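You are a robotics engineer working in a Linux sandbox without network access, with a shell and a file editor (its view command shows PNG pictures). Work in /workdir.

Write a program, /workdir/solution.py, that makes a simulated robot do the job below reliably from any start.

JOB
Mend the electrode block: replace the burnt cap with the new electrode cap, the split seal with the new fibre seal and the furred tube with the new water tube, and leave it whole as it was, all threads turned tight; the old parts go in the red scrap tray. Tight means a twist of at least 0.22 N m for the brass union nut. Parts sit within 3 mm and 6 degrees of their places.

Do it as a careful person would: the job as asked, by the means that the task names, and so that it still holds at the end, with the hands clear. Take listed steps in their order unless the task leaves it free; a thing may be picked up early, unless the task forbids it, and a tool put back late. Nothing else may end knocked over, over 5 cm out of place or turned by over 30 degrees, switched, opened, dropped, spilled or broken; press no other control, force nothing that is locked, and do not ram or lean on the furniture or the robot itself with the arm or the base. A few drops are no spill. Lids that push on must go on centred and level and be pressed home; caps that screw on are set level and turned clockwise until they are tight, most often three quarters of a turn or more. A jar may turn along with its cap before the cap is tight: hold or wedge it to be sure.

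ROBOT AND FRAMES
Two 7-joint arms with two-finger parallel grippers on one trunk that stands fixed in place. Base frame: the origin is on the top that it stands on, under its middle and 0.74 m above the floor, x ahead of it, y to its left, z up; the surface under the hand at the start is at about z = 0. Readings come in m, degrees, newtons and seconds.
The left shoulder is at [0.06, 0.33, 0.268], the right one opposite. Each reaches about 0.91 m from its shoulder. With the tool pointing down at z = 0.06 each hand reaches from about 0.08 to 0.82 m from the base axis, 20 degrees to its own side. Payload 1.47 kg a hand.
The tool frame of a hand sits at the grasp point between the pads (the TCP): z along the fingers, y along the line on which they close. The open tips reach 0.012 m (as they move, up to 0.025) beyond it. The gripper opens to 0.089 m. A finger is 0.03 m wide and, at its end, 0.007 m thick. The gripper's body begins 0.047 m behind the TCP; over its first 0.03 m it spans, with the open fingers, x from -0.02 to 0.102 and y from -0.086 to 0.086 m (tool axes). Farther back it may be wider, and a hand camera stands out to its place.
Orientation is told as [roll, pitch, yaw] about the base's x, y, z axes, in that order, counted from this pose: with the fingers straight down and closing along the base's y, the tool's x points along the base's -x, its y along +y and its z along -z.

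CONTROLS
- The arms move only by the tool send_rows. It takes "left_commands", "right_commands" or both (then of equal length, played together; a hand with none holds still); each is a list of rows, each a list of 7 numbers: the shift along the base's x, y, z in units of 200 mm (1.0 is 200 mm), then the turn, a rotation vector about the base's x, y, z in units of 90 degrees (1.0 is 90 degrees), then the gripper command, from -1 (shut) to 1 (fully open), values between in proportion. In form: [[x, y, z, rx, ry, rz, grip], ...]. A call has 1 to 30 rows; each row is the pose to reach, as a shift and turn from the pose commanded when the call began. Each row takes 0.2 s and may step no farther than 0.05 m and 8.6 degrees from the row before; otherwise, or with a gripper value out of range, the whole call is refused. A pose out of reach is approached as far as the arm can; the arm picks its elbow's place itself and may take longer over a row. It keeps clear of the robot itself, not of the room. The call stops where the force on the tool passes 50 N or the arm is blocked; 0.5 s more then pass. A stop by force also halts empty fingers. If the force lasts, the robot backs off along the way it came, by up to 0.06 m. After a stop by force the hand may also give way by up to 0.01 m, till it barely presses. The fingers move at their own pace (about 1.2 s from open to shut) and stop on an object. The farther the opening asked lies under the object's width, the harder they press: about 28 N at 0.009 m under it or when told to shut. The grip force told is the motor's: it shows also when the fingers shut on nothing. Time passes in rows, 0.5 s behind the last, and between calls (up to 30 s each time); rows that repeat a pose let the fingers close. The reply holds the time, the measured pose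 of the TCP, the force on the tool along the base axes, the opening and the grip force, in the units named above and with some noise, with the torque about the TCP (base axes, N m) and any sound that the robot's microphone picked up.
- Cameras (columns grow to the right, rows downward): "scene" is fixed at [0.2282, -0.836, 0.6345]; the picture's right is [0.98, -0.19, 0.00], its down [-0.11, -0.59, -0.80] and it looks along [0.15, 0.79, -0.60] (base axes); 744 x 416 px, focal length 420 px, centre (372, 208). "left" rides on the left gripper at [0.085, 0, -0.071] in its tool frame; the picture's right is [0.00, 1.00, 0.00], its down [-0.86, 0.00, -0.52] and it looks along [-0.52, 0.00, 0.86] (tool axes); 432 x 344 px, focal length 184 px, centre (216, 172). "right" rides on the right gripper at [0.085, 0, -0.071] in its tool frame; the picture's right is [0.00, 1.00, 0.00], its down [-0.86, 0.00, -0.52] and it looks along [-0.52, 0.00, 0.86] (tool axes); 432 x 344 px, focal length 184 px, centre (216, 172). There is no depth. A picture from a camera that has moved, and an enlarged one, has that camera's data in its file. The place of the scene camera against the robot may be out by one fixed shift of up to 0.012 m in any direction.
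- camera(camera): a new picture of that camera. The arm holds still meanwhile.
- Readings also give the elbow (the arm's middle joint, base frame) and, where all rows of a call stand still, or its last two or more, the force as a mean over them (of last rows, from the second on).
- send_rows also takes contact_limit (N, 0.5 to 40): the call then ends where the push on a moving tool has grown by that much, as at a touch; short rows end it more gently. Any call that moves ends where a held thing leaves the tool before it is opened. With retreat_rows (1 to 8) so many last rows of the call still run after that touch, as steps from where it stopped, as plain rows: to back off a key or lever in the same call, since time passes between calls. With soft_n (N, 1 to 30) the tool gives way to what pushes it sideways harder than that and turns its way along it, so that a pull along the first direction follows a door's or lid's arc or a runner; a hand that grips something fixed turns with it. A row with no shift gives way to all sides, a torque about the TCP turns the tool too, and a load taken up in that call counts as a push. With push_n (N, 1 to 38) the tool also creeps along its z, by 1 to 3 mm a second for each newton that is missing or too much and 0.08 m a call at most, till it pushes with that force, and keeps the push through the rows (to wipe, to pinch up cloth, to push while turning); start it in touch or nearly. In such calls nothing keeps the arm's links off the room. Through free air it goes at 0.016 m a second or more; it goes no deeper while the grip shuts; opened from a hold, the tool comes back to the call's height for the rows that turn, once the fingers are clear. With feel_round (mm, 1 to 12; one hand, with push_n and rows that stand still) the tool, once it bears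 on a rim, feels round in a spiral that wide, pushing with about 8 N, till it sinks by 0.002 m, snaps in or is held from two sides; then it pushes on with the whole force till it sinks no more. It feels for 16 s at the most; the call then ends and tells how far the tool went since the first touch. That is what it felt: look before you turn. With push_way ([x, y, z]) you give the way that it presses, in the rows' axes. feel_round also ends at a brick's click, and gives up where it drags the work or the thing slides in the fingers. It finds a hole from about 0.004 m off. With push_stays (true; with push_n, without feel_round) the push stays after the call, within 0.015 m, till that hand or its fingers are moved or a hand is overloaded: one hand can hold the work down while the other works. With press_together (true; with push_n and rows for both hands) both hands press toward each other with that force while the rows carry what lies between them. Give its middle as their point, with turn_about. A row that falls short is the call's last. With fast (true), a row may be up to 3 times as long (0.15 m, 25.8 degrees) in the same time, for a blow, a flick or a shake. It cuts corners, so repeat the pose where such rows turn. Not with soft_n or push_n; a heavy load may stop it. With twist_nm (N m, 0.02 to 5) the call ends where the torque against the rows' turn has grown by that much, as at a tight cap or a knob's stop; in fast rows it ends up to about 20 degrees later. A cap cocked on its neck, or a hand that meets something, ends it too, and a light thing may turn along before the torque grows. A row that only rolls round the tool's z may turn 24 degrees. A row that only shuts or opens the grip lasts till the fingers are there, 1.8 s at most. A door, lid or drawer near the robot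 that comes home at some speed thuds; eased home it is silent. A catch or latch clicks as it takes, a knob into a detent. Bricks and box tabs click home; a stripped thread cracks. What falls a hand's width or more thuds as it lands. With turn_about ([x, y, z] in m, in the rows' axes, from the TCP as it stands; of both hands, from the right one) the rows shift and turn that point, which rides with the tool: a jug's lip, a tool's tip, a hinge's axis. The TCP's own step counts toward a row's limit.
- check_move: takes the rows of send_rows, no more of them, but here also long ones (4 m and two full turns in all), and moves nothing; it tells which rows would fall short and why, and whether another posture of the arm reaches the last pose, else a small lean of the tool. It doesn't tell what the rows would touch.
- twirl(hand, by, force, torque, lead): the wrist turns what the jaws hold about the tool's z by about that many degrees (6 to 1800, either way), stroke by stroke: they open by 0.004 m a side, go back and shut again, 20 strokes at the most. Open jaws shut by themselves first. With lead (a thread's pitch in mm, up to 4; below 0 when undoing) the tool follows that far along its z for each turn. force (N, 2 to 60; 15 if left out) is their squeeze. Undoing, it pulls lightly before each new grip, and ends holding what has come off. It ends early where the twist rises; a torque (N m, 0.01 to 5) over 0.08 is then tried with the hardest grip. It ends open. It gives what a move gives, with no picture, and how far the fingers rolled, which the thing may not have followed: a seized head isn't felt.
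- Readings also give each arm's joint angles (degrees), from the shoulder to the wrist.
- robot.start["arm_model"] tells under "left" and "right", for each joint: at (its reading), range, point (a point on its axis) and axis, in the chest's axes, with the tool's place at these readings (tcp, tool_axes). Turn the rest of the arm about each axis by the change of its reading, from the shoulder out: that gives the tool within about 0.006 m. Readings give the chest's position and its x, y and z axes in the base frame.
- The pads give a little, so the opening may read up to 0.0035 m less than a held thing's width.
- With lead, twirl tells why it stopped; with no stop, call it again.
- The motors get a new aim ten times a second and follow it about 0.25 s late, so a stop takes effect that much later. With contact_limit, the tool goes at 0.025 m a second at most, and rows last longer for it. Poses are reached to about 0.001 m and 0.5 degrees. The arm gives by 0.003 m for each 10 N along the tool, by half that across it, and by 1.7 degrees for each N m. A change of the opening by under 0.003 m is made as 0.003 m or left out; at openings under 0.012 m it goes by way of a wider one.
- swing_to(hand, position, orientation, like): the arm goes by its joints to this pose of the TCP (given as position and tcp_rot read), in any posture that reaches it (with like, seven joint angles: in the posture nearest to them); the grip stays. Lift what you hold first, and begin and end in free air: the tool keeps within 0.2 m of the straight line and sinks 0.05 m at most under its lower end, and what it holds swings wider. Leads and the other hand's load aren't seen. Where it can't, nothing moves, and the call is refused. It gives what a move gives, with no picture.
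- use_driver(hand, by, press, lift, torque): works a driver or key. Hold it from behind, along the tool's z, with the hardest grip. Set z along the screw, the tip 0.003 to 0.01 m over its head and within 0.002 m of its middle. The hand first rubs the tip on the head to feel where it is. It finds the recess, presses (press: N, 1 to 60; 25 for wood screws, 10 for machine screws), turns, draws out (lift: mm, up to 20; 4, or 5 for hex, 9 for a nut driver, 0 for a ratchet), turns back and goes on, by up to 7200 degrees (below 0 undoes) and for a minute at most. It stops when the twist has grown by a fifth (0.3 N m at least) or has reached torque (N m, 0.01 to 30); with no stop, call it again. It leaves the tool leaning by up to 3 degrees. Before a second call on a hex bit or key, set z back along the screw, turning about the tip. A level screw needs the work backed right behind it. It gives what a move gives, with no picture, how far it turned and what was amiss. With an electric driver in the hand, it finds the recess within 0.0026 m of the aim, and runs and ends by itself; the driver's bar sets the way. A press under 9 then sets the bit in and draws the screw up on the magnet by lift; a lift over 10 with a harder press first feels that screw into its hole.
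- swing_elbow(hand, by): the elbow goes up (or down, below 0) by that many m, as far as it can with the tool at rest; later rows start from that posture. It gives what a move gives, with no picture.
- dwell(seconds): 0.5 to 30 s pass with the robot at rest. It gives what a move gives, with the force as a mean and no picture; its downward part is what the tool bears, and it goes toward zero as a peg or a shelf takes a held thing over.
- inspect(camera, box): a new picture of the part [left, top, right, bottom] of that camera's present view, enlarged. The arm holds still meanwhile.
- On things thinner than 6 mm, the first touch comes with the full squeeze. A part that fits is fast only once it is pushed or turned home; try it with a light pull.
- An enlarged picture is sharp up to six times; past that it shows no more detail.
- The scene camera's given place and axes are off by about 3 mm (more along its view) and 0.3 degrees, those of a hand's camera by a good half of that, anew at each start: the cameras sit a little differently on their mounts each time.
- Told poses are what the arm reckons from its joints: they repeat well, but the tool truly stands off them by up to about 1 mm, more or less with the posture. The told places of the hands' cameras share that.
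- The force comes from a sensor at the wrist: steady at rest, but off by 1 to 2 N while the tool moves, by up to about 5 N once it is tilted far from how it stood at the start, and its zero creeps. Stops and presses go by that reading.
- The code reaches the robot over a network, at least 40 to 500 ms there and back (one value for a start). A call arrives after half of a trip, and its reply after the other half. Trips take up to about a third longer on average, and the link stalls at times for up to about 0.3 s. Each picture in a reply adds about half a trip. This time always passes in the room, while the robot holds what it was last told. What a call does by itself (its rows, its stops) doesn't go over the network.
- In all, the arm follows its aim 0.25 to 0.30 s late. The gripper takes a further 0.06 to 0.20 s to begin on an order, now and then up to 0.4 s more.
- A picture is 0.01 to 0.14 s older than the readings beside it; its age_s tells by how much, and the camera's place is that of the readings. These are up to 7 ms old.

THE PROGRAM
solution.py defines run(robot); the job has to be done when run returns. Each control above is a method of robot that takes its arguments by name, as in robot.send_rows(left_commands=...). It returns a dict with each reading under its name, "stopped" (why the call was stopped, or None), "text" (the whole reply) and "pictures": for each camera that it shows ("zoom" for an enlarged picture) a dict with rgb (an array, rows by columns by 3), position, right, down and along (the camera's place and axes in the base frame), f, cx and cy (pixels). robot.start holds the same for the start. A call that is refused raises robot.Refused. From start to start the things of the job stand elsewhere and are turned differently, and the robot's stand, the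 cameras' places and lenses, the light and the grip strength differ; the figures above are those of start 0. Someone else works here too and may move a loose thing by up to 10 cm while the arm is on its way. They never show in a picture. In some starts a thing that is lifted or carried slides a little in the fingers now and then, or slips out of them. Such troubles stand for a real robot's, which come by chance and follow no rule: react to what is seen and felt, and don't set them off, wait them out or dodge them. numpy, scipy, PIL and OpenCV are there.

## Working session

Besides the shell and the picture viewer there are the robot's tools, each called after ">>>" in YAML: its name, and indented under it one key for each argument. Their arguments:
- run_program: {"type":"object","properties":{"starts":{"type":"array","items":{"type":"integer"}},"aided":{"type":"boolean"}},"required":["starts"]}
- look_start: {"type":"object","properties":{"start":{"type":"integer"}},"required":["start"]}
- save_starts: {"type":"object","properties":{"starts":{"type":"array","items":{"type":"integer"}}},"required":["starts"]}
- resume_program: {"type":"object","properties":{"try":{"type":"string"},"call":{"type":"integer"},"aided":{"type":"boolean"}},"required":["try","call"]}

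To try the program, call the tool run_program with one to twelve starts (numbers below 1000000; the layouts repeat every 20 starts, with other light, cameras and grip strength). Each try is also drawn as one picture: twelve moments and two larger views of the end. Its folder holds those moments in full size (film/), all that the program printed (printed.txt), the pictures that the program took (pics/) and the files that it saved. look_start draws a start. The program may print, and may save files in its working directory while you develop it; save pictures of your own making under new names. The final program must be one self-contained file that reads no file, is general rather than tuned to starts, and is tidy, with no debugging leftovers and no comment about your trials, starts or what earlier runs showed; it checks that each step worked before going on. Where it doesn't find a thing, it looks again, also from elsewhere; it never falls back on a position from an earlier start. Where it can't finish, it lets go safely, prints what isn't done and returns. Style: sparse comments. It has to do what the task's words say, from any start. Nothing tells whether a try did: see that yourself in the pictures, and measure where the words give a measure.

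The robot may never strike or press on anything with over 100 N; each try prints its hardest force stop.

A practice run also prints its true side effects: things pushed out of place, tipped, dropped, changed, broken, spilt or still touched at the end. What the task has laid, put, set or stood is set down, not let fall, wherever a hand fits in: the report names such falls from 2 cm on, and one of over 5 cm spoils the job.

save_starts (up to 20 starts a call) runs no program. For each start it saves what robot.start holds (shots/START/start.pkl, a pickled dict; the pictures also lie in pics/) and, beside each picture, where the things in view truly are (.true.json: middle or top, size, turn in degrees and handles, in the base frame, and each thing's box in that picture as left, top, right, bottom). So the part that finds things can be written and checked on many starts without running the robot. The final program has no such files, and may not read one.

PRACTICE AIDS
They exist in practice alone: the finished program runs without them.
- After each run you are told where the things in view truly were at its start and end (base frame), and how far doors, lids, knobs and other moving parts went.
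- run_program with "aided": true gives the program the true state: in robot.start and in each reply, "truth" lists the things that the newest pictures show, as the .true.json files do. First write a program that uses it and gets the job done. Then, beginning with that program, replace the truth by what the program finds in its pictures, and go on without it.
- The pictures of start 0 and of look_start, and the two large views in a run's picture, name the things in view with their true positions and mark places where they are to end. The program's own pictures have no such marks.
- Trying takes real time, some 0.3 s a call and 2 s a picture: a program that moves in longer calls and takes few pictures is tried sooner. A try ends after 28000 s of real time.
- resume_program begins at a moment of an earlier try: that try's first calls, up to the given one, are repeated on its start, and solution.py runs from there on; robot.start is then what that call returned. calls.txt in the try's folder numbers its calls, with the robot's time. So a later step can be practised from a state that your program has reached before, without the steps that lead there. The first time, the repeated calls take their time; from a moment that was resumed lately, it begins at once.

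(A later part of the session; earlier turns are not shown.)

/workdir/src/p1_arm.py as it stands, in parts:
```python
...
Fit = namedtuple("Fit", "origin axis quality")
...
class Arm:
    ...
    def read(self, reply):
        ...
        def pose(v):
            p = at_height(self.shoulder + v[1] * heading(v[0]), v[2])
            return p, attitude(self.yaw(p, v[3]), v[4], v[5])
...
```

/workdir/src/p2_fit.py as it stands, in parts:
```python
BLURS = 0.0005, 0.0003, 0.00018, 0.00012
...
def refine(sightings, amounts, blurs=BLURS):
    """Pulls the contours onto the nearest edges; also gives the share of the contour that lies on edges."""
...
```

```bash
cd /workdir && cat src/p3_find.py
```

```text
class Colour(namedtuple("Colour", "hue spread saturation value")):
    """A range of colours, with the table taken as white."""

    def __call__(self, hsv):
        hue, saturation, value = np.moveaxis(hsv, -1, 0)
        return ((np.abs(wrap(hue - self.hue)) <= self.spread) & (self.saturation[0] <= saturation)
                & (saturation <= self.saturation[1]) & (self.value[0] <= value) & (value <= self.value[1]))


COPPER = Colour(20, 8, (0.36, 1), (0.45, 9))
BRASS = Colour(39, 8, (0.55, 1), (0.35, 9))
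RED = Colour(0, 9, (0.5, 1), (0.4, 9))
SHADED_RED = RED._replace(value=(0.12, 9))
BLUE = Colour(220, 15, (0.3, 1), (0.25, 9))
BURNT = Colour(15, 25, (0.12, 0.6), (0.05, 0.6))
BROWN = Colour(15, 11, (0.24, 0.62), (0.22, 0.78))
OLIVE = Colour(40, 13, (0.28, 0.68), (0.15, 0.78))
STEEL = Colour(0, 180, (0, 0.22), (0.3, 9))

SOCKET_PITCH, HOLE_PITCH = 0.07, 0.06
BOARD_TOP, BAR_TOP, HOLE_FLOOR, TRAY_RIM, TRAY_FLOOR = 0.018, 0.026, 0.006, 0.036, 0.004
TRAY_SIZE = 0.162, 0.122


def rows_of_four(points, pitch, slack):
    """Evenly spaced rows among the points, each from left to right."""
    for a, b in combinations(sorted(points, key=lambda p: -p[1]), 2):
        if abs(apart(a, b) - 3 * pitch) < 1.5 * slack:
            row = np.array([min(points, key=lambda p: apart(p, a + (b - a) * t)) for t in np.arange(4) / 3])
            even = row.mean(axis=0) + np.outer(np.arange(4) - 1.5, unit(b - a)) * pitch
            if np.abs(row - even).max() < slack:
                yield even


def find_sockets(view):
    nuts = [b.middle for b in view.blobs(BRASS(view.hsv), 0.069) if 0.026 < b.length < 0.07 and b.width > 0.012]
    for row in rows_of_four(nuts, SOCKET_PITCH, 0.01):
        if np.sum(COPPER(view.colours(row + UP * 0.03))) >= 3:
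            yield row * [1, 1, 0]


def shade(view):
    """The brightness of each pixel against that of its surroundings."""
    grey = view.tones[..., 0]
    return grey / (cv2.medianBlur(grey.astype(np.uint8), 31) + 1.0)


def find_board(view):
    """The parts board's row of big holes, and its small holes with the least empty one first."""
    shades = shade(view)
    holes = [b.middle for b in view.blobs((shades < 0.66) & (view.hsv[..., 1] < 0.35), BOARD_TOP)
             if 0.015 < b.width and b.length < 0.028]
    darkest = ndimage.minimum_filter(shades, 3)
    for row in rows_of_four(holes, HOLE_PITCH, 0.004):
        inward = np.cross(UP, row[1] - row[0])
        sides = [(view.sample(darkest, view.project(small)[None])[0], small) for small in (row + inward, row - inward)]
        dark, small = min(sides, key=lambda side: np.sort(side[0])[1])
        if np.sort(dark)[1] < 0.8 and view.shows(small).all():
            yield row, small[np.argsort(-dark)]


def find_tray(view):
    red = cv2.morphologyEx(RED(view.hsv).astype(np.uint8), cv2.MORPH_CLOSE, np.ones((3, 3)))
    for blob in view.blobs(red, TRAY_RIM - 0.004):
        if -0.012 < blob.length - TRAY_SIZE[0] < 0.035 and -0.012 < blob.width - TRAY_SIZE[1] < 0.035:
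            yield blob


class Part:
    """Its origin is the middle of its lower end; places are where it is expected to stand."""

    def __init__(self, name, kind, colour, places=(), worn=False):
        self.name, self.kind, self.colour, self.places, self.worn = name, kind, colour, list(places), worn
        self.shape, self.width = kind.shape, kind.width
        self.origin, self.axis, self.fallen, self.staged = None, UP, False, None

    def middle(self):
        return self.origin + self.axis * self.shape.high / 2

    def top(self):
        return self.middle()[2] + self.shape.depth(self.axis)

    def hold(self):
        """The point of its axis by which it is taken."""
        return self.origin + self.axis * self.kind.grip if self.axis[2] > 0.8 else self.middle()

    def follow(self, arm):
        self.origin, self.axis = arm.p + arm.R @ arm.grasp[0], arm.R @ arm.grasp[1]

    def solid(self):
        return self.middle(), bearing(self.axis), np.hypot(*self.axis[:2]) * self.shape.high / 2, 0, self.shape.radius, self.top()


class Bench:
    """What stands on the table, as rounded boxes: middle, heading, half length, half width, rounding and top."""

    def __init__(self, sockets, holes, small_holes, tray):
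        self.sockets, self.holes, self.small_holes, self.tray = sockets, holes, small_holes, tray
        self.inward = unit(small_holes.mean(axis=0) - holes.mean(axis=0))
        self.loose, self.open = set(), None

    def floors(self):
        block, row, inward = self.sockets.mean(axis=0), bearing(self.sockets[0] - self.sockets[3]), bearing(self.inward)
        return [(block - 0.008 * heading(row - 90), row, 0.163, 0.054, 0, 0.012), (block, row, 0.137, 0.03, 0, 0.046),
                (self.holes.mean(axis=0) + 0.09 * self.inward, inward, 0.125, 0.12, 0, BOARD_TOP),
                (self.tray.middle, self.tray.heading, TRAY_SIZE[0] / 2, TRAY_SIZE[1] / 2, 0, TRAY_FLOOR),
                *((hole + 0.18 * self.inward, inward, 0.018, 0.006, 0.003, BAR_TOP) for hole in self.holes),
                *((socket, 0, 0, 0, 0.015, SEAL.seat) for socket in self.sockets)]

    def walls(self):
        sides = [(self.tray.heading + 90 * k, TRAY_SIZE[k % 2] / 2, TRAY_SIZE[1 - k % 2] / 2) for k in range(4)]
        return [(self.tray.middle + heading(along) * out, along + 90, half, 0, 0.003, TRAY_RIM) for along, out, half in sides]

    def obstacles(self):
        block, row = self.sockets.mean(axis=0), bearing(self.sockets[0] - self.sockets[3])
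        solids = [(block + 0.04 * heading(row - 90), row, 0.08, 0.022, 0, 0.04),
                  (np.zeros(3), 0, 0, 0, 0.03, 1.0), (np.zeros(3), 0, 0, 0, 0.06, 0.05)]
        solids += [(socket, 0, 0, 0, *size) for index, socket in enumerate(self.sockets) if index != self.open
                   for size in ((0.019, 0.076), (0.01, 0.128))]
        return solids + self.walls() + [part.solid() for part in self.loose]

    @staticmethod
    def aside(points, solid):
        middle, along, length, width, rounding, _ = solid
        local = np.abs((points - middle) @ np.transpose([heading(along), heading(along + 90)]))
        return np.maximum(np.linalg.norm(np.maximum(local - [length, width], 0), axis=-1) - rounding, 0)

    def level(self, point, others=()):
        """The height of what a thing would rest on here."""
        return max([0.0] + [floor[5] for floor in (*self.floors(), *others) if self.aside(point, floor) == 0])

    def distances(self, points):
        """From each point to each solid."""
        return np.stack([np.hypot(self.aside(points, solid), np.maximum(points[..., 2] - solid[5], 0))
                         for solid in self.floors() + self.obstacles()], axis=-1)

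    def crowding(self, p, R, opening):
        """How close the hand comes to things, the table and the signs that lean at the back."""
        tip, side = tip_reach(opening), opening / 2
        balls = np.array([(x, y * s, z, r) for s in (-1, 1) for x, y, z, r in (
            (-0.01, side + 0.004, tip - 0.005, 0.005), (0.01, side + 0.004, tip - 0.005, 0.005),
            (0, side + 0.008, tip - 0.028, 0.012), (0, side + 0.016, -0.025, 0.018), (0, side + 0.02, -0.06, 0.024),
            (0, 0.02, -0.095, 0.04), (0.08, 0.006, -0.071, 0.025), (0, 0, -0.16, 0.05), (0, 0, -0.25, 0.055))])
        middles = p + balls[:, :3] @ R.T
        back = max(self.sockets[:, 0].max() + 0.11, p[0] + 0.035) + 0.4 * middles[:, 2] - middles[:, 0]
        room = np.c_[self.distances(middles), back, middles[:, 2]] - balls[:, 3:]
        return np.sum(np.maximum(0.02 - room, 0) ** 2) / 0.02 ** 2

    def foothold(self, part, R, opening):
        """Where the fingertips go to grip the part: beside a step or a wall they move over, or else end higher."""
        aim = part.hold() + R[:, 2] * (0.0 if part.axis[2] > 0.8 else 0.007)
        corners = np.array([(x, y * s, 0) for x in (-0.015, 0, 0.015) for s in (-1, 1)
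                            for y in (part.width / 2 + 0.003, opening / 2 + 0.007)]) @ R.T
        options = []
        for over in (0, 0.008, -0.008):
            tips = aim + unit(R[:, 0] * [1, 1, 0]) * over
            rise = max(0, *(self.level(corner, self.walls()) + 0.0004 - corner[2] for corner in tips + corners))
            options.append((rise + abs(over) / 3, over, tips + UP * rise))
        return min(options)[2]

    def room(self, spots, solids):
        return np.min([self.aside(spots, solid) for solid in solids], axis=0)

    def free_spots(self, arms):
        """The spots with most room on the bare table within easy reach of the arms."""
        x, y = np.meshgrid(np.arange(0.15, self.sockets[:, 0].min() - 0.02, 0.012), np.arange(-0.3, 0.55, 0.012))
        spots = np.c_[x.ravel(), y.ravel(), 0 * x.ravel()]
        for arm in arms:
            spots = spots[np.abs(np.hypot(*(spots - arm.shoulder)[:, :2].T) - 0.45) < 0.21]
        room = self.room(spots, self.floors() + self.obstacles())
        return spots[room >= min(0.055, 0.8 * room.max())]

    def tray_spot(self, arm):
        """A free spot in the tray, on its far side if the near one is hard to reach."""
        middle, along = at_height(self.tray.middle, TRAY_FLOOR), self.tray.heading
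        spots = np.array([middle + heading(along) * a + heading(along + 90) * b
                          for a in np.linspace(-0.05, 0.05, 21) for b in np.linspace(-0.03, 0.03, 13)])
        reach = np.hypot(*(spots - arm.shoulder)[:, :2].T)
        return spots[np.argmax(20 * np.minimum(self.room(spots, self.obstacles()), 0.034) + reach + 4 * np.minimum(reach, NEAR))]

    def patches(self, view, part):
        """Where something of the part's colour and size lies; with an earlier view to go by, something new."""
        mask = part.colour(view.hsv)
        if view.earlier:
            mask &= view.changed()
        elif part.colour is STEEL:
            mask &= np.abs(shade(view) - 1) > 0.15
        mask = cv2.morphologyEx(mask.astype(np.uint8), cv2.MORPH_CLOSE, np.ones((3, 3)))
        size, found = np.hypot(part.shape.high, 2 * part.shape.radius), []
        for blob in view.blobs(mask, 0.02):
            sight = np.outer(np.linspace(0.3, -0.02, 81), unit(view.eye - blob.middle)) + blob.middle
            blocked = (self.distances(sight).min(axis=1) == 0) | (sight[:, 2] < 0.004)
            spot = sight[max(np.argmax(blocked) - 2, 0)] if blocked.any() else sight[-1]
            if (0.3 * size < blob.length < 1.7 * size and view.shows(spot) and self.room(spot, self.obstacles()) > 0.002
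                    and -0.03 < spot[0] < self.sockets[:, 0].max() + 0.24 and abs(spot[1]) < 0.8):
                found.append(spot)
        return found

    def recognise(self, part, views, spot):
        """The pose of the part, standing, lying or upside down near the spot, that best explains the views."""
        shape, steps = part.shape, np.arange(-3, 3.1, 0.2)
        grid = np.array([(x, y, 0, 0, 0, 0) for x in steps for y in steps])
        headings = np.arange(0, 180 if part.kind.reversible else 360, 6 if shape.high > 0.04 else 15)
        axes = [UP, *([] if part.kind.reversible else [-UP]), *map(heading, headings)]

        def sightings(middle, axis):
            ways = freedoms(0.01 * np.eye(3), 0.2 * np.eye(3), middle)
            return [Sighting(shape, view, middle - axis * shape.high / 2, axis, ways) for view in views]

        def best(middle, axis, amounts):
            pair = sightings(middle, axis)
            scores = np.mean([s.likeness(amounts, part.colour) for s in pair], axis=0)
            origin, axis = pair[0].pose(amounts[np.argmax(scores)])
            return scores.max(), origin + axis * shape.high / 2, axis
        spots = spot + 0.01 * grid[:, :3]
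        free = self.room(spots, self.obstacles()) > 0.003
        levels = np.array([self.level(p) for p in spots])
        found = [best(at_height(spot, z + shape.depth(axis)), axis, grid[free & (levels == z)])
                 for z in set(levels[free]) for axis in axes]
        random = np.random.default_rng(0)
        for spread in (0.8, 0.4, 0.2):
            found = [best(middle, axis, np.vstack([np.zeros(6), random.normal(0, spread, (900, 6)) * [0.4, 0.4, 0.5, 1, 1, 1]]))
                     for _, middle, axis in sorted(found, key=lambda f: -f[0])[:8]]
        fits = []
        for score, middle, axis in found:
            pair = sightings(middle, axis)
            amounts, quality = refine(pair, np.zeros(6), (0.0008, *BLURS))
            fits.append(Fit(*pair[0].pose(amounts), (quality + score) / 2))
        fit = max(fits, key=lambda fit: fit.quality, default=None)
        log('recognise', part.name, spot * 1000, fit and (fit.origin * 1000, fit.axis, fit.quality))  # dev
        return fit if fit and fit.quality > 0.5 else None
```

```bash
cd /workdir && cat src/p4_work.py
```

```text
LOOKOUTS = [(20, 0.30, 135, 15), (-35, 0.34, -135, 10), (-55, 0.46, -135, 8), (-20, 0.44, -135, 8),
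            (-65, 0.30, 0, 0), (-10, 0.30, 0, 0), (45, 0.30, 0, 0)]
TIP_OVER = 60


class Worker:
    """Finding, taking and placing things, with one arm at a time."""

    def __init__(self, robot):
        self.arms = self.left, self.right = Arm(robot, "left"), Arm(robot, "right")
        self.arm, self.bench, self.views = self.right, None, {}

    def swing(self, azimuth, radius, wrist, pitch=0.0, z=0.36):
        arm = self.arm
        p = at_height(arm.shoulder + radius * heading(arm.sign * azimuth), z)
        arm.swing(p, attitude(arm.yaw(p, wrist), pitch))

    def park(self):
        self.swing(65, 0.38, -120, z=0.33)

    def use(self, arm):
        if arm is not self.arm:
            self.park()
        self.arm = arm
        return arm

    def look_round(self, arms, lookouts=LOOKOUTS):
        """Wide views; the first one from each lookout is kept, to show later what has changed."""
        for arm in arms:
            for lookout in lookouts:
                self.use(arm)
                self.swing(*lookout)
                if not arm.held and arm.opening < FULL_OPENING:
                    arm.jaws(FULL_OPENING)
                view = arm.look()
                view.earlier = self.views.get((arm, lookout))
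                self.views.setdefault((arm, lookout), view)
                yield view

    def seek(self, find, name, views, arms):
        """The first find in these views, or else in new ones from all round."""
        for view in chain(list(views), self.look_round(arms)):
            for found in find(view):
                return found
        raise Trouble(f"the {name} was not found")

    def overlook(self, point):
        arm = self.arm
        reach = arm.radius(point)
        reach, wrist = (max(reach + 0.05, 0.23), 0) if reach < 0.3 else (min(reach - 0.05, 0.62), -135)
        p = at_height(arm.shoulder + reach * heading(arm.azimuth(point)), 0.22)
        arm.travel(p, attitude(arm.yaw(p, wrist)))
        return arm.look()

    def survey(self):
        views = list(self.look_round(self.arms, LOOKOUTS[:2]))[::-1]
        sockets = self.seek(find_sockets, "electrode block", views, self.arms)
        holes, small_holes = self.seek(find_board, "parts board", views, self.arms)
        self.bench = Bench(sockets, holes, small_holes, self.seek(find_tray, "scrap tray", views, self.arms[::-1]))
        log('bench', sockets[0] * 1000, holes[0] * 1000, small_holes[0] * 1000, self.bench.tray.middle * 1000)  # dev

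    def both_sides(self, p, point, radius):
        """Two enlarged views of a point from opposite sides, in which errors of height cancel."""
        arm = self.arm
        wrist = np.copysign(90, arm.wrist(arm.p, angles(arm.R)[0]))
        arm.travel(p, attitude(arm.yaw(p, wrist)))
        view = arm.look(point, radius)
        arm.roll(-2 * arm.sign * wrist)
        return [view, arm.look(point, radius)]

    def calibrate(self, index):
        """Learns how the hand's camera sits by viewing one electrode from two sides and two heights."""
        arm, socket = self.arm, self.bench.sockets[index]
        arm.opening = 0.06
        sightings = []
        for z in (0.24, 0.165):
            for view in self.both_sides(at_height(socket, z), socket + UP * 0.09, 0.05):
                axes = view.hand[1].T
                ways = [freedoms(np.diag([0.01, 0.01, 0.0003])), freedoms(-0.002 * axes, -0.004 * axes, view.eye)]
                sightings.append(Sighting(ELECTRODE, view, socket, UP, np.vstack(ways)))
        start = np.mean([search(s, 0.014, 2) for s in sightings], axis=0)
        amounts, quality = refine(sightings, start, (0.0012, 0.0012, 0.0008, *BLURS))
        log('calibrate', arm.side, socket * 1000 + amounts[:3] * [10, 10, .3], amounts[3:6] * 2, amounts[6:] * 0.23, round(quality, 2))  # dev
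        if quality < 0.35:
            raise Trouble("the electrodes could not be measured")
        arm.mount = arm.mount + amounts[3:] * np.repeat([0.002, 0.004], 3)
        self.bench.sockets += amounts[:3] * [0.01, 0.01, 0]

    def measure_socket(self, index):
        socket = self.bench.sockets[index]
        self.arm.opening = 0.054
        fit = locate(ELECTRODE, self.both_sides(at_height(socket, 0.165), socket + UP * 0.087, 0.053), socket, UP, lift=0.001)
        if fit.quality < 0.3:
            raise Trouble("an electrode could not be measured")
        socket[:] = fit.origin

    def stance(self, point, foot, up, wish=lambda R: 0.0):
        """The attitude with most room in which the tool's point foot is at the point, and its way up points up."""
        arm = self.arm

        def cost(wrist):
            R = arm.lean(point) @ attitude(arm.yaw(point, wrist)) @ aligning(up, -UP)
            if not arm.held:
                R = aligning(R[:, 1], unit(R[:, 1] * [1, 1, 0])) @ R
            strain = abs(wrist + 120) / 1000 + max(abs(wrist) - 135, 0) / 50
            return self.bench.crowding(point - R @ foot, R, arm.opening) + wish(R) + strain, wrist, R
        widest = 30 if arm.radius(point) < NEAR - 0.02 and not arm.held else 160
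        return min(map(cost, range(-widest, widest + 1, 5)))[2]

    def hover(self, tips, R):
        self.arm.travel(tips - R[:, 2] * 0.085, R)

    def picture(self, shape, origin, axis, margin):
        return self.arm.look(origin + axis * (shape.low + shape.high) / 2, shape.radius + 0.35 * (shape.high - shape.low) + margin)

    def clearing(self, arm):
        """A free spot on the table for that arm to stand a part up in, and the yaw in which to come at it."""
        def cost(option):
            spot, yaw = option
            R, back = attitude(yaw, TIP_OVER), attitude(yaw, TIP_OVER - 90)
            if abs(arm.wrist(spot, yaw)) > 100 or not 0.26 < arm.radius(spot - 0.3 * R[:, 2]) < 0.5:
                return np.inf
            return sum(self.bench.crowding(spot + UP * 0.03 - 0.025 * way[:, 2], way, 0.06) for way in (R, back))
        return min(product(self.bench.free_spots({arm, self.arm})[::7], range(0, 360, 15)), key=cost)

    def attack(self, part):
        """The attitude in which to take the part as it lies: leaning far over where it is to be stood up."""
        arm, bench, axis = self.arm, self.bench, part.axis
        arm.opening = part.width + 0.016
        if part.staged and axis[2] < 0.8 and apart(part.middle(), part.staged[0]) < 0.04:
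            yaw = part.staged[1]
            off = wrap(bearing(axis) - yaw) if axis[2] > -0.8 else 0
            if part.kind.reversible:
                off = wrap(2 * off) / 2
            if abs(off) < 30:
                return attitude(yaw + off, TIP_OVER)
        across = bench.inward if part.kind is SEAL and abs(part.origin[2] - BAR_TOP) < 0.003 else axis
        return self.stance(part.hold(), UP * tip_reach(part.width), -UP, lambda R: 30 * (R[:, 1] @ across) ** 2)

    def confirm(self, part, origin, axis=UP):
        """Looks closely for the part in about this pose; gives the attitude in which to grip it, or None."""
        floor = min(self.bench.level(origin), origin[2] + 0.033) if axis[2] > 0.99 else -1.0
        guess = copy(part)
        for _ in range(2):
            guess.origin, guess.axis = origin, axis
            R = self.attack(guess)
            self.hover(guess.hold(), R)
            view = self.picture(part.shape, origin, axis, 0.012)
            fit = locate(part.shape, [view], origin, axis, floor - 0.001)
            body = part.shape.body(fit.origin, fit.axis)
            log('   colour', part.name, round(view.share(part.colour, body[body[:, 2] > floor]), 2))  # dev
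            if fit.quality < 0.4 or view.share(part.colour, body[body[:, 2] > floor]) < 0.5:
                return None
            if apart(fit.origin, origin) < 0.005:
                part.origin, part.axis = fit.origin, fit.axis
                return R
            origin, axis = fit.origin, fit.axis

    def leads(self, part):
        """Where the part may be: where it was last, then wherever something like it shows in ever more pictures."""
        last = part.middle() if part.origin is not None else (part.places or [None])[0]
        if last is None:
            views = list(self.views.values())
        else:
            yield last
            views = map(self.overlook, [last])
        tried = [] if last is None else [last]
        for view in chain(views, self.look_round(sorted(self.arms, key=lambda arm: arm is not self.arm))):
            for spot in sorted(self.bench.patches(view, part), key=lambda p: p[0] if last is None else apart(p, last)):
                if all(apart(spot, other) > 0.025 for other in tried):
                    tried.append(spot)
                    yield spot

    def find(self, part, arm):
        """Looks for the part, with the other arm where this one does not reach; gives the attitude to grip it in."""
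        self.use(arm)
        for place in part.places:
            R = self.confirm(part, place)
            if R is not None:
                return R
        for spot in self.leads(part):
            other = self.left if arm is self.right else self.right
            hand = self.use(other if other.radius(spot) < 0.24 or arm.radius(spot) > max(0.74, other.radius(spot)) else arm)
            hand.opening = 0.06
            fit = self.bench.recognise(part, self.both_sides(hand.aloft(spot), spot, 0.045 + part.shape.high / 2), spot)
            R = fit and self.confirm(part, fit.origin, fit.axis)
            if R is not None:
                return R
        raise Trouble(f"the {part.name} was not found")

    def fetch(self, part, arm):
        """Takes the part up, wherever it is by now; a good one that has fallen over is first stood up again."""
        self.bench.loose.discard(part)
        for _ in range(6):
            if not self.arm.held:
                self.grip(part, self.find(part, arm))
            if self.arm is arm and (part.worn or not part.fallen):
                return
            spot, yaw = part.staged = part.staged or self.clearing(arm)
            self.lower(spot, lambda R: -8 * heading(yaw) @ R @ self.arm.grasp[1])
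            self.let_go(spot)
        raise Trouble(f"the {part.name} could not be stood up")

    def grip(self, part, R):
        arm, reach = self.arm, tip_reach(part.width)
        tips = self.bench.foothold(part, R, arm.opening)
        p = tips - R[:, 2] * reach
        arm.move(p + UP * (part.top() - tips[2] + 0.008 + 0.015 * abs(R[2, 0])), R)
        if arm.move(p, R, step=0.005, contact_limit=6) and arm.p[2] - p[2] > 0.003:
            raise Trouble(f"the fingers met something at the {part.name}")
        arm.settle(at_height(p, arm.p[2]) if arm.stop else p, R, within=0.0006)
        arm.jaws(part.kind.squeeze)
        log('grip', part.name, arm.width, arm.squeeze, part.axis, angles(R))  # dev
        if not arm.grips(part):
            arm.jaws(part.width + 0.016)
            raise Trouble(f"the {part.name} was not between the fingers")
        axis = unit(arm.R.T @ part.axis * [1, 0, 1])
        origin = arm.R.T @ (part.hold() - arm.p) * [1, 0, 1] - axis * (part.axis @ (part.hold() - part.origin))
        if part.kind.reversible and axis[2] > 0:
            origin, axis = origin + axis * part.shape.high, -axis
        arm.held, arm.grasp, part.fallen = part, (origin, axis), part.axis[2] < 0.8
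        part.places = [] if part.fallen else [part.origin]
        arm.move(arm.p + UP * 0.02, step=0.005)

    def regard(self):
        """Measures how the held part sits in the fingers; it may have slid down or swung."""
        arm, part = self.arm, self.arm.held
        origin, axis = arm.p + arm.R @ arm.grasp[0], arm.R @ arm.grasp[1]
        view = self.picture(part.shape, origin - UP * 0.004, axis, 0.01)
        x, y, z = arm.R.T
        guesses = [(0, 0.0005), (0.004, 0.0005), (0.008, 0.0005), (0.012, 0.0005), (0, 0.004), (0.006, 0.004)]
        guesses += [(slid, 0.0005) for slid in np.arange(0.016, part.shape.high - part.kind.grip, 0.004)]
        fits = []
        for slid, loose in guesses:
            if slid > 0.012 and max(fit.quality for fit in fits) > 0.45:
                break
            ways = freedoms([0.003 * UP, loose * x, 0.0005 * y], [0.05 * y, 0.01 * x], arm.p + 0.016 * z)
            sighting = Sighting(part.shape, view, origin - UP * slid, axis, ways[[0, 3, 1, 2, 4]])
            amounts, quality = refine([sighting], search(sighting, 0.003, 2 if loose < 0.001 else 3))
            fits.append(Fit(*sighting.pose(amounts), quality - 0.05 * (slid > 0) - 0.08 * (loose > 0.001)))
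        fit = max(fits, key=lambda fit: fit.quality)
        log('regard', part.name, 'was', arm.grasp[0] * 1000, np.degrees(arm.grasp[1][:2]), 'seen', arm.R.T @ (fit.origin - arm.p) * 1000, np.degrees(arm.R.T @ fit.axis)[:2], 'q', np.array([f.quality for f in fits]))  # dev
        if np.linalg.norm(fit.origin - origin) > 0.0025 or fit.quality < 0.45: log('NOTE', 'slid', part.name, arm.R.T @ (fit.origin - origin) * 1000, np.degrees(arm.R.T @ fit.axis)[:2], round(fit.quality, 2))  # dev
        if fit.quality > 0.35:
            arm.grasp = arm.R.T @ (fit.origin - arm.p), arm.R.T @ fit.axis

    def underside(self):
        return self.arm.p + self.arm.R @ self.arm.rest()[0]

    def carry(self, point, height, wish=lambda R: 0.0):
        """Brings the held part to that height over the point, ready to be set down."""
        foot, up = self.arm.rest()
        R = self.stance(point, foot, up, wish)
        self.arm.travel(point + UP * height - R @ foot, R)

    def let_go(self, place):
        arm, part = self.arm, self.arm.held
        arm.held = None
        part.follow(arm)
        part.places = [place] if part.axis[2] > 0.9 else []
        arm.jaws(part.width + 0.012)

    def insert(self, seat, entry, slack=0.003):
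        """Lowers the held part into its seat; where it catches, it is eased in, then felt in, then looked at anew."""
        arm, part = self.arm, self.arm.held
        part.places.append(seat)
        aids = [] if part.kind is SEAL else [dict(force=6, rows=2, feel_round=4)]
        if part.kind not in (SEAL, TUBE):
            aids.insert(0, dict(force=8, soft_n=1))
        for _ in range(3):
            self.carry(seat, entry + 0.014)
            self.regard()
            R = aligning(arm.R @ arm.grasp[1], UP) @ arm.R
            arm.settle(seat + UP * entry, R, arm.grasp[0])
            arm.feel(-UP * (entry + 0.004), 2.5)
            for aid in [None] + aids:
                if aid:
                    arm.press(**aid)
                log('insert', part.name, aid, (self.underside() - seat) * 1000)  # dev
                if self.underside()[2] - seat[2] < slack:
                    return self.let_go(seat)
            arm.move(arm.p + UP * (seat[2] + entry + 0.005 - self.underside()[2]), step=0.005)
        raise Trouble(f"the {part.name} did not go in")

    def lower(self, spot, wish=lambda R: 0.0):
        """Brings the held part down until it rests."""
        arm = self.arm
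        self.carry(spot, 0.022, wish)
        touched = arm.feel(-UP * 0.022, 2.5, step=0.004) or arm.feel(-UP * 0.012, 2.5, step=0.002)
        if abs(self.underside()[2] - spot[2]) > 0.0025: log('NOTE', 'lowered', arm.held.name, touched, (self.underside() - spot) * 1000)  # dev
        log('lower', arm.held.name, touched, (self.underside() - spot) * 1000)  # dev
        if not touched and self.underside()[2] > spot[2]:
            raise Trouble(f"the {arm.held.name} could not be set down")

    def set_aside(self):
        part, spot = self.arm.held, min(self.bench.free_spots([self.arm]), key=lambda spot: apart(spot, self.arm.p))
        self.lower(spot)
        self.let_go(spot)
        self.bench.loose.add(part)

    def persist(self, step, tries=3):
        for left in reversed(range(tries)):
            try:
                return step()
            except Trouble as trouble:
                if not left:
                    raise
                print(f"Trying again: {trouble}.")

    def catch(self, part):
        """After a slip the fingers shut again. They keep a part that they caught in the air, and open otherwise."""
        arm = self.arm
        part.follow(arm)
        arm.call("dwell", seconds=1.5)
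        log('SLIP', part.name, part.origin * 1000, arm.width, arm.squeeze)  # dev
        arm.look()  # dev
        if arm.grips(part) and all(apart(place, part.origin) > 0.005 for place in part.places):
            arm.held = part
            return self.regard()
        part.places = [place for place in part.places if apart(place, part.origin) < 0.03]
        arm.jaws(part.width + 0.012)

    def transfer(self, part, arm, deliver):
        """Takes the part and delivers it; one that is lost on the way is found again."""
        def attempt():
            try:
                self.fetch(part, arm)
                deliver()
            except Slipped:
                self.catch(part)
                raise
        part.staged = None
        self.persist(attempt, 6)
```

```bash
cd /workdir && cat src/p5_job.py src/dev_hook.py
```

```text
STROKE = 300


class Job(Worker):
    def __init__(self, robot):
        super().__init__(robot)
        self.todo = ["burnt cap", "split seal", "furred tube"]
        self.rack = None

    def scrap(self):
        """Sets the held part down in the tray, which may have been moved."""
        arm, bench = self.arm, self.bench
        bench.tray = self.seek(find_tray, "scrap tray", [self.overlook(bench.tray.middle)], [arm])
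        part, spot = arm.held, bench.tray_spot(arm)
        self.lower(spot)
        before = spot + 0.024 * np.array([heading(bearing(arm.R[:, 0]) + a) for a in range(-50, 51, 5)])
        red = arm.look().share(SHADED_RED, before)
        log('red', red, spot * 1000)  # dev
        if red < 0.5:
            raise Trouble("the scrap tray has moved")
        self.let_go(spot)
        bench.loose.add(part)

    def seated(self, part, seat, slack):
        return self.confirm(part, seat) is not None and apart(part.origin, seat) < slack

    def fit_cap(self, seat):
        arm, cap = self.arm, self.arm.held
        arm.sounds.clear()
        self.insert(seat, CAP.entry, 0.004)
        top = seat + UP * (CAP.shape.high + tip_reach(0))
        arm.travel(top + UP * 0.012, arm.R)
        arm.jaws(0)
        for force in (22, 30):
            arm.press(force, 16, soft_n=2)
            log('press', arm.force, (arm.p - top) * 1000)  # dev
            arm.move(arm.p + UP * 0.02)
            if any("snap" in sound for sound in arm.sounds):
                break
        else:
            raise Trouble("the cap did not snap on")
        if not self.seated(cap, seat, 0.002):
            raise Trouble("the cap is not on its shank")

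    def change_cap(self):
        bench = self.bench
        index = int(np.argmax([sum(view.share(BURNT, CAP.shape.body(socket + UP * CAP.seat, UP)) for view in self.views.values())
                               for socket in bench.sockets]))
        self.use(self.right)
        self.persist(lambda: self.calibrate(index))
        self.transfer(Part("burnt cap", CAP, BURNT, [bench.sockets[index] + UP * CAP.seat], worn=True), self.right, self.scrap)
        self.use(self.left)
        self.persist(lambda: self.calibrate(index + 1 if index < 3 else 2))
        self.persist(lambda: self.measure_socket(index))
        self.transfer(Part("new cap", CAP, COPPER), self.left, lambda: self.fit_cap(bench.sockets[index] + UP * CAP.seat))
        self.todo.remove("burnt cap")

    def grip(self, part, R):
        socket = min(self.bench.sockets, key=lambda socket: apart(socket, part.origin))
        if part.kind is NUT and apart(socket, part.origin) < 0.006:
            return self.unscrew(part, socket)
        super().grip(part, R)

    def wind(self, wrist):
        """Turns the open hand to the start of its strokes. With the elbow up at their middle, it stays clear."""
        self.arm.roll_to(0, opening=0.048)
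        self.arm.straighten(0.05)
        self.arm.roll_to(wrist)

    def unscrew(self, nut, socket):
        arm, depth = self.arm, NUT.grip + tip_reach(NUT.width)
        p = at_height(socket, NUT.seat + depth)
        arm.move(at_height(p, 0.12))
        self.wind(-STROKE / 2)
        if arm.move(p, step=0.005, contact_limit=6):
            raise Trouble("the fingers met something at the nut")
        for stroke in range(8):
            arm.settle(at_height(p, arm.p[2]), attitude(angles(arm.R)[0]), within=0.0012 if stroke else 0.0005)
            arm.roll(STROKE, rise=THREAD_PITCH * STROKE / 360, opening=0)
            log('undo', stroke, arm.force, arm.torque, arm.width, arm.joints)  # dev
            here = arm.p
            if stroke >= 3 and not arm.feel(UP * 0.007, 4, step=0.002):
                arm.held, arm.grasp = nut, (UP * depth, -UP)
                nut.places = [socket + UP * (NUT.seat + THREAD_LENGTH)]
                return
            if stroke >= 3:
                arm.move(here)
            arm.roll_to(-STROKE / 2, opening=0.048)
        raise Trouble("the nut did not come off")

    def tighten(self, socket):
        arm = self.arm
        p = at_height(socket, NUT.seat + NUT.grip + tip_reach(NUT.width))
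        self.wind(STROKE / 2)
        for stroke in range(8):
            arm.settle(p, attitude(angles(arm.R)[0]), within=0.0008)
            rest = arm.torque[2]
            arm.jaws(0.0335)
            stopped = arm.roll(-STROKE, rise=-THREAD_PITCH * STROKE / 360, twist_nm=0.08)
            log('screw', stroke, stopped, arm.joints[6], arm.force, arm.torque, arm.width, arm.squeeze)  # dev
            if stopped:
                arm.jaws(0)
                twists = [0.0, 0.0]
                while len(twists) < 20 and arm.joints[6] > -168 and min(twists[-2:]) < 0.3:
                    arm.roll(-2)
                    twists.append(arm.torque[2] - rest)
                    if len(twists) > 5 and max(twists) < 0.07:
                        break
                log('twists', np.array(twists))  # dev
                if np.sort(twists)[-2] > 0.26:
                    return arm.jaws(0.048)
            arm.roll_to(STROKE / 2, opening=0.048)
        raise Trouble("the nut did not get tight")

    def fit_nut(self, socket):
        nut, seat = self.arm.held, socket + UP * NUT.seat
        self.insert(seat + UP * THREAD_LENGTH, NUT.entry)
        nut.places.append(seat)
        self.tighten(socket)
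        if not self.seated(nut, seat, 0.002):
            raise Trouble("the nut is not down on its seat")

    def find_rack(self, near):
        """The floor of an empty big hole in the parts board, in which a shank can wait."""
        hole = min(self.bench.holes, key=lambda hole: apart(hole, near))
        self.hover(hole + UP * 0.02, self.stance(hole, UP * 0.05, -UP))
        fit = locate(HOLE, [self.picture(HOLE, hole, UP, 0.012)], hole, UP)
        if fit.quality < 0.3:
            raise Trouble("the parts board could not be measured")
        return at_height(fit.origin, HOLE_FLOOR)

    def service(self, index):
        """Opens a socket, renews what is worn in it and closes it again."""
        arm, bench = self.use(self.left), self.bench
        socket = bench.sockets[index]
        if self.rack is None:
            self.rack = self.persist(lambda: self.find_rack(socket))
        self.persist(lambda: self.measure_socket(index))
        nut = Part("nut", NUT, BRASS, [socket + UP * NUT.seat])
        shank = Part("shank", SHANK, COPPER, [socket + UP * SHANK.seat])
        seal = Part("seal", SEAL, BLUE, [socket + UP * SEAL.seat])
        tube = Part("tube", TUBE, STEEL, [socket + UP * TUBE.seat])
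        self.transfer(nut, arm, self.set_aside)
        bench.open = index
        self.transfer(shank, arm, lambda: self.insert(self.rack, 0.017, 0.005))
        bench.loose.add(shank)
        self.use(self.right)
        self.arm.opening = 0.046
        self.persist(lambda: self.hover(seal.places[0], self.stance(seal.places[0], UP * 0.025, -UP)))
        view = self.arm.look(socket + UP * 0.07, 0.03)
        for part, name, colour, spares in ((seal, "split seal", BROWN, []),
                                           (tube, "furred tube", OLIVE, [at_height(h, HOLE_FLOOR) for h in bench.small_holes])):
            seat = socket + UP * part.kind.seat
            body = part.shape.body(seat, UP)
            body = body[body[:, 2] > SEAL.seat + 0.008 * (part is tube)]
            log('worn?', name, view.share(colour, body), view.share(part.colour, body))  # dev
            if name in self.todo and view.share(colour, body) > view.share(part.colour, body):
                self.transfer(Part(name, part.kind, colour, [seat], worn=True), self.right, self.scrap)
                part.places = spares
                self.transfer(part, arm, lambda: self.insert(seat, part.kind.entry, 0.004))
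                self.todo.remove(name)
        self.use(arm)
        for part in (tube, seal):
            seat = socket + UP * part.kind.seat
            for _ in range(3):
                if self.seated(part, seat, 0.0014 if part is seal else 0.003):
                    break
                self.transfer(part, arm, lambda: self.insert(seat, part.kind.entry, 0.004))
        self.transfer(shank, arm, lambda: self.insert(socket + UP * SHANK.seat, SHANK.entry))
        bench.open = None
        self.transfer(nut, arm, lambda: self.fit_nut(socket))

    def mend(self):
        self.survey()
        self.change_cap()
        for index in (1, 2, 3, 0):
            if self.todo:
                self.service(index)
        if self.todo:
            raise Trouble("no worn part was found")

    def stop_safely(self):
        for step in (self.set_aside if self.arm.held else None, self.park):
            try:
                step and step()
            except Trouble as trouble:
                print(f"While stopping: {trouble}.")


def run(robot):
    job = Job(robot)
    try:
        job.mend()
    except Trouble as trouble:
        print(f"Stopped: {trouble}.")
        print("Not replaced:", ", ".join(job.todo) or "nothing")
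    job.stop_safely()


import pickle, sys
np.set_printoptions(precision=2, suppress=True, linewidth=200)
DEV = dict(n=0, truth=None, clock=0, calls=0)
_look, _read = Arm.look, Arm.read
def look(self, point=None, radius=0.03):
    v = _look(self, point, radius)
    name = sys._getframe(1).f_code.co_name
    if name.startswith('<') or name == 'picture': name = sys._getframe(2).f_code.co_name
    r = DEV['reply']; pic = r['pictures']['zoom' if point is not None else self.side]
    pickle.dump(dict(pic, name=name, side=self.side, p=self.p, R=self.R, width=self.width, truth=r.get('truth'), P=point, joints=self.joints,
                     mount=self.mount, white=v.white, held=self.held and self.held.name, grasp=self.grasp, call=DEV['calls']), open(f"{DEV['n']:03d}_{name}.pkl", 'wb'))
    DEV['n'] += 1; DEV['truth'] = r.get('truth')
    return v
Arm.look = look
def log(*a):
    line = ' '.join(map(str, (f"[{DEV['clock']:.0f}s c{DEV['calls']} p{DEV['n'] - 1}]", *a)))
    open('log.txt', 'a').write(line + '\n')
    if str(a[0]) in ('SLIP', 'NOTE') or DEV.get('loud'): print(line[:260])
class Spy:
    def __init__(self, robot): self.r, self.start, self.Refused = robot, robot.start, robot.Refused
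    def __getattr__(self, name):
        def call(**k):
            DEV['calls'] += 1
            r = DEV['reply'] = getattr(self.r, name)(**k)
            DEV['clock'] = r.get('clock', DEV['clock'])
            extra = [l[:200] for l in r['text'].split('\n') if l.startswith('heard') or 'short' in l or 'left the tool' in l or 'blocked' in l]
            if extra: log(name, extra)
            return r
        return call
_run = run
def run(robot):
    if 'arm_model' not in robot.start: robot.start['arm_model'] = pickle.load(open('/workdir/shots/0/start.pkl', 'rb'))['arm_model']
    DEV['start'] = robot.start
    _run(Spy(robot))
```

```bash
cd /workdir && cat tmp/dv.py tmp/e4.py tmp/t10.py tmp/show.py; ls runs; ls runs/029_start7; nproc
```

```text
import pickle, glob, types, sys
exec(open('/workdir/src/p1_arm.py').read()); exec(open('/workdir/src/p2_fit.py').read()); exec(open('/workdir/src/p2_shapes.py').read()); exec(open('/workdir/src/p3_find.py').read())
np.set_printoptions(precision=2, suppress=True, linewidth=160)
def load(f, mount=None):
    p = pickle.load(open(glob.glob(f)[0], 'rb'))
    v = View(p, types.SimpleNamespace(p=p['p'], R=p['R'], width=p['width'], mount=p.get('mount', np.zeros(6)) if mount is None else mount), p.get('white', None if p['P'] is None else np.float32([140,133,124]))); v.d = p
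    return v
def draw(v, shape, o, a, k=2, pad=0.004):
    P, N = shape.contour(o, a, v.eye); P = P[v.shows(P)]
    u = v.project(P)
    im = cv2.resize(v.rgb[..., ::-1], None, fx=k, fy=k, interpolation=cv2.INTER_CUBIC)
    im = np.clip(255 * (im / 255.) ** 0.7, 0, 255).astype(np.uint8)
    for x, y in (u + 0.5) * k - 0.5: cv2.circle(im, (int(round(x)), int(round(y))), 1 if k > 2 else 0, (0, 255, 0), -1)
    lo = np.maximum((u.min(0) - 12) * k, 0).astype(int); hi = ((u.max(0) + 12) * k).astype(int)
    return im[lo[1]:hi[1], lo[0]:hi[0]]
def sheet(ims, out='/workdir/tmp/a.png', W=1500):
    rows = [[]]
    for i in ims:
        if sum(j.shape[1] for j in rows[-1]) + i.shape[1] > W and rows[-1]: rows.append([])
        rows[-1].append(i)
    R = []
    for r in rows:
        H = max(i.shape[0] for i in r); r = np.hstack([np.pad(i, ((0, H - i.shape[0]), (0, 0), (0, 0))) for i in r])
        R.append(np.pad(r, ((0, 0), (0, max(0, W - r.shape[1])), (0, 0)))[:, :W])
    cv2.imwrite(out, np.vstack(R))

def run(robot):
    job = Job(robot)
    job.survey()
    b = job.bench
    arm = job.use(job.left)
    job.calibrate(2)
    rng = np.random.default_rng(int(abs(b.tray.middle[1]) * 1e6))
    s = b.sockets
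    spots = {}
    def drop(part, goal):
        job.fetch(part, arm)
        a = part.origin
        t = rng.uniform(0.15, 0.85)
        d = unit((goal - a) * [1, 1, 0])
        p = arm.aloft(a + (goal - a) * t)
        arm.travel(p - d * 0.02, attitude(arm.yaw(p, -110)))
        part.follow(arm)
        arm.held, arm.opening = None, part.width + 0.012
        arm.move(p + d * 0.04, step=0.03)
        spots[part.name] = part.middle()
        job.overlook(at_height(p, 0))
        log('NOTE', 'dropped', part.name, p * 1000)
    parts = [(Part("new cap", CAP, COPPER), s[0]), (Part("burnt cap", CAP, BURNT, [s[0] + UP * CAP.seat]), b.tray.middle),
             (Part("nut", NUT, BRASS, [s[1] + UP * NUT.seat]), s[1] - [0.13, 0, 0]),
             (Part("shank", SHANK, COPPER, [s[1] + UP * SHANK.seat]), b.holes[3]),
             (Part("split seal", SEAL, BROWN, [s[1] + UP * SEAL.seat]), b.tray.middle),
             (Part("seal", SEAL, BLUE), s[1]),
             (Part("tube", TUBE, STEEL, [at_height(h, HOLE_FLOOR) for h in b.small_holes]), s[2])]
    for part, goal in parts:
        if part.name == 'shank': b.open = 1
        try: drop(part, goal)
        except Trouble as t: log('NOTE', t); arm.held = None; arm.jaws(0.06)
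    truth = {}
    for v in chain(job.look_round([arm], LOOKOUTS[:2] + LOOKOUTS[4:6]), job.look_round([job.right], LOOKOUTS[:2])):
        for t in DEV['truth']:
            if 'centre' in t: truth[t['name'], *np.round(t['centre'], 2)] = t
    job.use(arm)
    pickle.dump((b.sockets, b.holes, b.small_holes, tuple(b.tray), arm.mount, spots), open('state.pkl', 'wb'))
    log('NOTE', 'scene ready')
    kinds = {'electrode cap': CAP, 'burnt cap': CAP, 'brass union nut': NUT, 'electrode shank': SHANK, 'split seal': SEAL, 'fibre seal': SEAL, 'water tube': TUBE}
    cases = []
    for t in truth.values():
        c = np.array(t['centre'])
        if t['name'] in kinds and min(apart(c, q) for q in s) > 0.01 and c[2] > -0.01 and 0.1 < arm.radius(c) < 0.76:
            if t['name'] == 'electrode cap' and any(u['name'] == 'electrode shank' and np.linalg.norm(c - u['centre']) < 0.04 for u in truth.values()): continue
            spot = c + np.r_[rng.uniform(-0.015, 0.015, 2), 0]
            arm.opening = 0.06
            try: job.both_sides(arm.aloft(spot), spot, 0.045 + kinds[t['name']].shape.high / 2)
            except Trouble as e: log('NOTE', e); continue
            cases.append((DEV['n'] - 2, spot, t))
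    for spot in (s[1] + UP * 0.05, b.small_holes[1] + b.inward * 0.05):
        job.both_sides(arm.aloft(spot), spot, 0.07)
        cases.append((DEV['n'] - 2, spot, None))
    pickle.dump((cases, list(truth.values())), open('cases.pkl', 'wb'))
import time
exec(open('/workdir/tmp/dv.py').read())
from copy import copy
def log(*a): pass
KIND = {'electrode cap': (CAP, COPPER), 'burnt cap': (CAP, BURNT), 'brass union nut': (NUT, BRASS), 'electrode shank': (SHANK, COPPER), 'split seal': (SEAL, BROWN), 'fibre seal': (SEAL, BLUE), 'water tube': (TUBE, STEEL), 'furred tube': (TUBE, OLIVE)}
def bench(run, open_=1):
    s, h, sh, tray, mount, spots = pickle.load(open(run + '/state.pkl', 'rb'))
    b = Bench(s, h, sh, Blob(*tray)); b.open = open_
    return b, spots
if __name__ == '__main__':
    ims = []
    for run in sys.argv[1:]:
        b, spots = bench(run)
        cases, truth = pickle.load(open(run + '/cases.pkl', 'rb'))
        for n, spot, t in cases:
            views = [load(f'{run}/{n + k:03d}_*.pkl') for k in (0, 1)]
            for name in ([t['name']] if t else KIND):
                part = Part(name, *KIND[name]); t0 = time.time()
                out = []
                log = lambda *a: out.append(a)
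                b.recognise(part, views, spot)
                fit = out[-1][-1]
                if not fit: print(n, name, 'none'); continue
                o, a, q = fit; o = o / 1000
                c = o + a * (0.0335 if part.kind is SHANK else part.shape.high / 2)
                print(run[-10:], n, name.ljust(16), 'q %.2f' % q, 'axis', a, ('err', (c - t['centre']) * 1000, 'tilt', t['tilt']) if t else ('NEG', c * 1000), '%.1fs' % (time.time() - t0))
                if t or q > 0.5: ims += [draw(v, part.shape, o, a, k=1) for v in views]
    sheet(ims)
import sys,pickle,cv2,numpy as np
out,cols,w=sys.argv[1],int(sys.argv[2]),int(sys.argv[3])
ims=[]
for f in sys.argv[4:]:
    i=pickle.load(open(f,'rb'))['rgb'][...,::-1].copy(); i=cv2.resize(i,(w,int(w*344/432)),interpolation=cv2.INTER_AREA)
    cv2.putText(i,f.split('/')[-1][:-4],(3,12),0,0.4,(0,255,0),1); ims.append(i)
while len(ims)%cols: ims.append(np.zeros_like(ims[0]))
cv2.imwrite(out,np.vstack([np.hstack(ims[k:k+cols]) for k in range(0,len(ims),cols)]))
002_start10
003_start10
004_start10
005_start10
006_start10
007_start10
008_start10
009_start10
010_start10
011_start10
012_start0
012_start1
013_start0
014_start0
015_start8
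016_start22
017_start22
018_start21
018_start23
019_start23
020_start23
021_start23
022_start23
023_start24
024_start24
024_start25
025_start26
025_start27
025_start28
025_start29
026_start28
027_start28
028_start28
029_start7
000_look_round.pkl
001_look_round.pkl
002_look_round.pkl
003_look_round.pkl
004_both_sides.pkl
005_both_sides.pkl
006_both_sides.pkl
007_both_sides.pkl
008_both_sides.pkl
009_both_sides.pkl
010_confirm.pkl
011_overlook.pkl
012_confirm.pkl
013_overlook.pkl
014_confirm.pkl
015_overlook.pkl
016_confirm.pkl
017_overlook.pkl
018_confirm.pkl
019_overlook.pkl
020_both_sides.pkl
021_both_sides.pkl
022_confirm.pkl
023_overlook.pkl
024_confirm.pkl
025_overlook.pkl
026_look_round.pkl
027_look_round.pkl
028_look_round.pkl
029_look_round.pkl
030_look_round.pkl
031_look_round.pkl
032_both_sides.pkl
033_both_sides.pkl
034_both_sides.pkl
035_both_sides.pkl
036_both_sides.pkl
037_both_sides.pkl
038_both_sides.pkl
039_both_sides.pkl
040_both_sides.pkl
041_both_sides.pkl
042_both_sides.pkl
043_both_sides.pkl
calls.txt
cases.pkl
film
film.png
log.txt
pics
printed.txt
solution.py
state.pkl
2
```

```bash
cd /workdir && python - <<'E'
import re
p='src/p3_find.py'; s=open(p).read()
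s=s.replace("""            amounts, quality = refine(pair, np.zeros(6), (0.0008, *BLURS))
            fits.append(Fit(*pair[0].pose(amounts), (quality + score) / 2))
""","""            with suppress(Trouble):
                amounts, quality = refine(pair, np.zeros(6), (0.0008, *BLURS))
                fits.append(Fit(*pair[0].pose(amounts), (quality + score) / 2))
""")
open(p,'w').write(s)
p='src/p1_arm.py'; s=open(p).read()
s=s.replace("from copy import copy\n","from contextlib import suppress\nfrom copy import copy\n")
open(p,'w').write(s)
E
time python tmp/t10.py runs/029_start7
```

```text
029_start7 32 electrode shank  q 0.81 axis [ 0.28 -0.96 -0.08] ('err', array([ 0.15, -0.06, -0.31]), 'tilt', 95) 5.8s
029_start7 34 water tube       q 0.75 axis [ 0.   -0.01  1.  ] ('err', array([ 0.04, -0.13, -0.12]), 'tilt', 0) 1.7s
029_start7 36 electrode cap    q 0.87 axis [0.01 0.06 1.  ] ('err', array([-0.67,  0.52,  0.26]), 'tilt', 0) 1.6s
029_start7 38 brass union nut  q 0.89 axis [ 1.    0.09 -0.01] ('err', array([-0.77,  0.32, -0.69]), 'tilt', 90) 2.4s
029_start7 40 electrode cap    q 0.68 axis [ 0.67 -0.74 -0.  ] ('NEG', array([407.45, -67.73,  59.76])) 2.0s
029_start7 40 burnt cap        q 0.67 axis [-0.31 -0.24  0.92] ('NEG', array([400.12, -65.46,  60.15])) 1.8s
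029_start7 40 brass union nut  q 0.42 axis [ 0.06 -0.98  0.18] ('NEG', array([394.26, -60.62,  73.94])) 2.6s
029_start7 40 electrode shank  q 0.57 axis [ 0.23 -0.97 -0.03] ('NEG', array([387.51, -31.59,  47.85])) 4.9s
029_start7 40 split seal       q 0.52 axis [-0.88  0.08 -0.46] ('NEG', array([411.19, -55.78,  84.75])) 2.1s
029_start7 40 fibre seal       q 0.57 axis [-0.03 -0.    1.  ] ('NEG', array([399.95, -65.25,  59.52])) 2.1s
029_start7 40 water tube       q 0.78 axis [0.2  0.17 0.97] ('NEG', array([402.86, -62.57,  75.28])) 1.9s
029_start7 40 furred tube      q 0.65 axis [0.12 0.1  0.99] ('NEG', array([402.45, -62.91,  69.18])) 1.9s
029_start7 42 electrode cap    q 0.19 axis [-0.29 -0.93  0.22] ('NEG', array([313.86, 369.43,  17.15])) 1.8s
029_start7 42 burnt cap        q 0.19 axis [-0.29 -0.93  0.22] ('NEG', array([313.86, 369.43,  17.15])) 1.8s
029_start7 42 brass union nut  q 0.33 axis [-0.29 -0.93  0.22] ('NEG', array([320.42, 362.26,  36.22])) 2.6s
029_start7 42 electrode shank  q 0.18 axis [ 0.89  0.18 -0.42] ('NEG', array([276.17, 364.62,  18.25])) 4.6s
029_start7 42 split seal       q 0.32 axis [ 0.29  0.93 -0.21] ('NEG', array([346.66, 367.05,  18.17])) 2.2s
029_start7 42 fibre seal       q 0.32 axis [ 0.29  0.93 -0.21] ('NEG', array([346.66, 367.05,  18.17])) 2.3s
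029_start7 42 water tube       q 0.58 axis [-0.95  0.3  -0.  ] ('NEG', array([356.02, 359.94,   5.37])) 2.1s
029_start7 42 furred tube      q 0.38 axis [-0.95  0.3  -0.  ] ('NEG', array([350.72, 361.59,   5.37])) 2.0s
real	0m50.917s
user	0m49.786s
sys	0m1.145s
```

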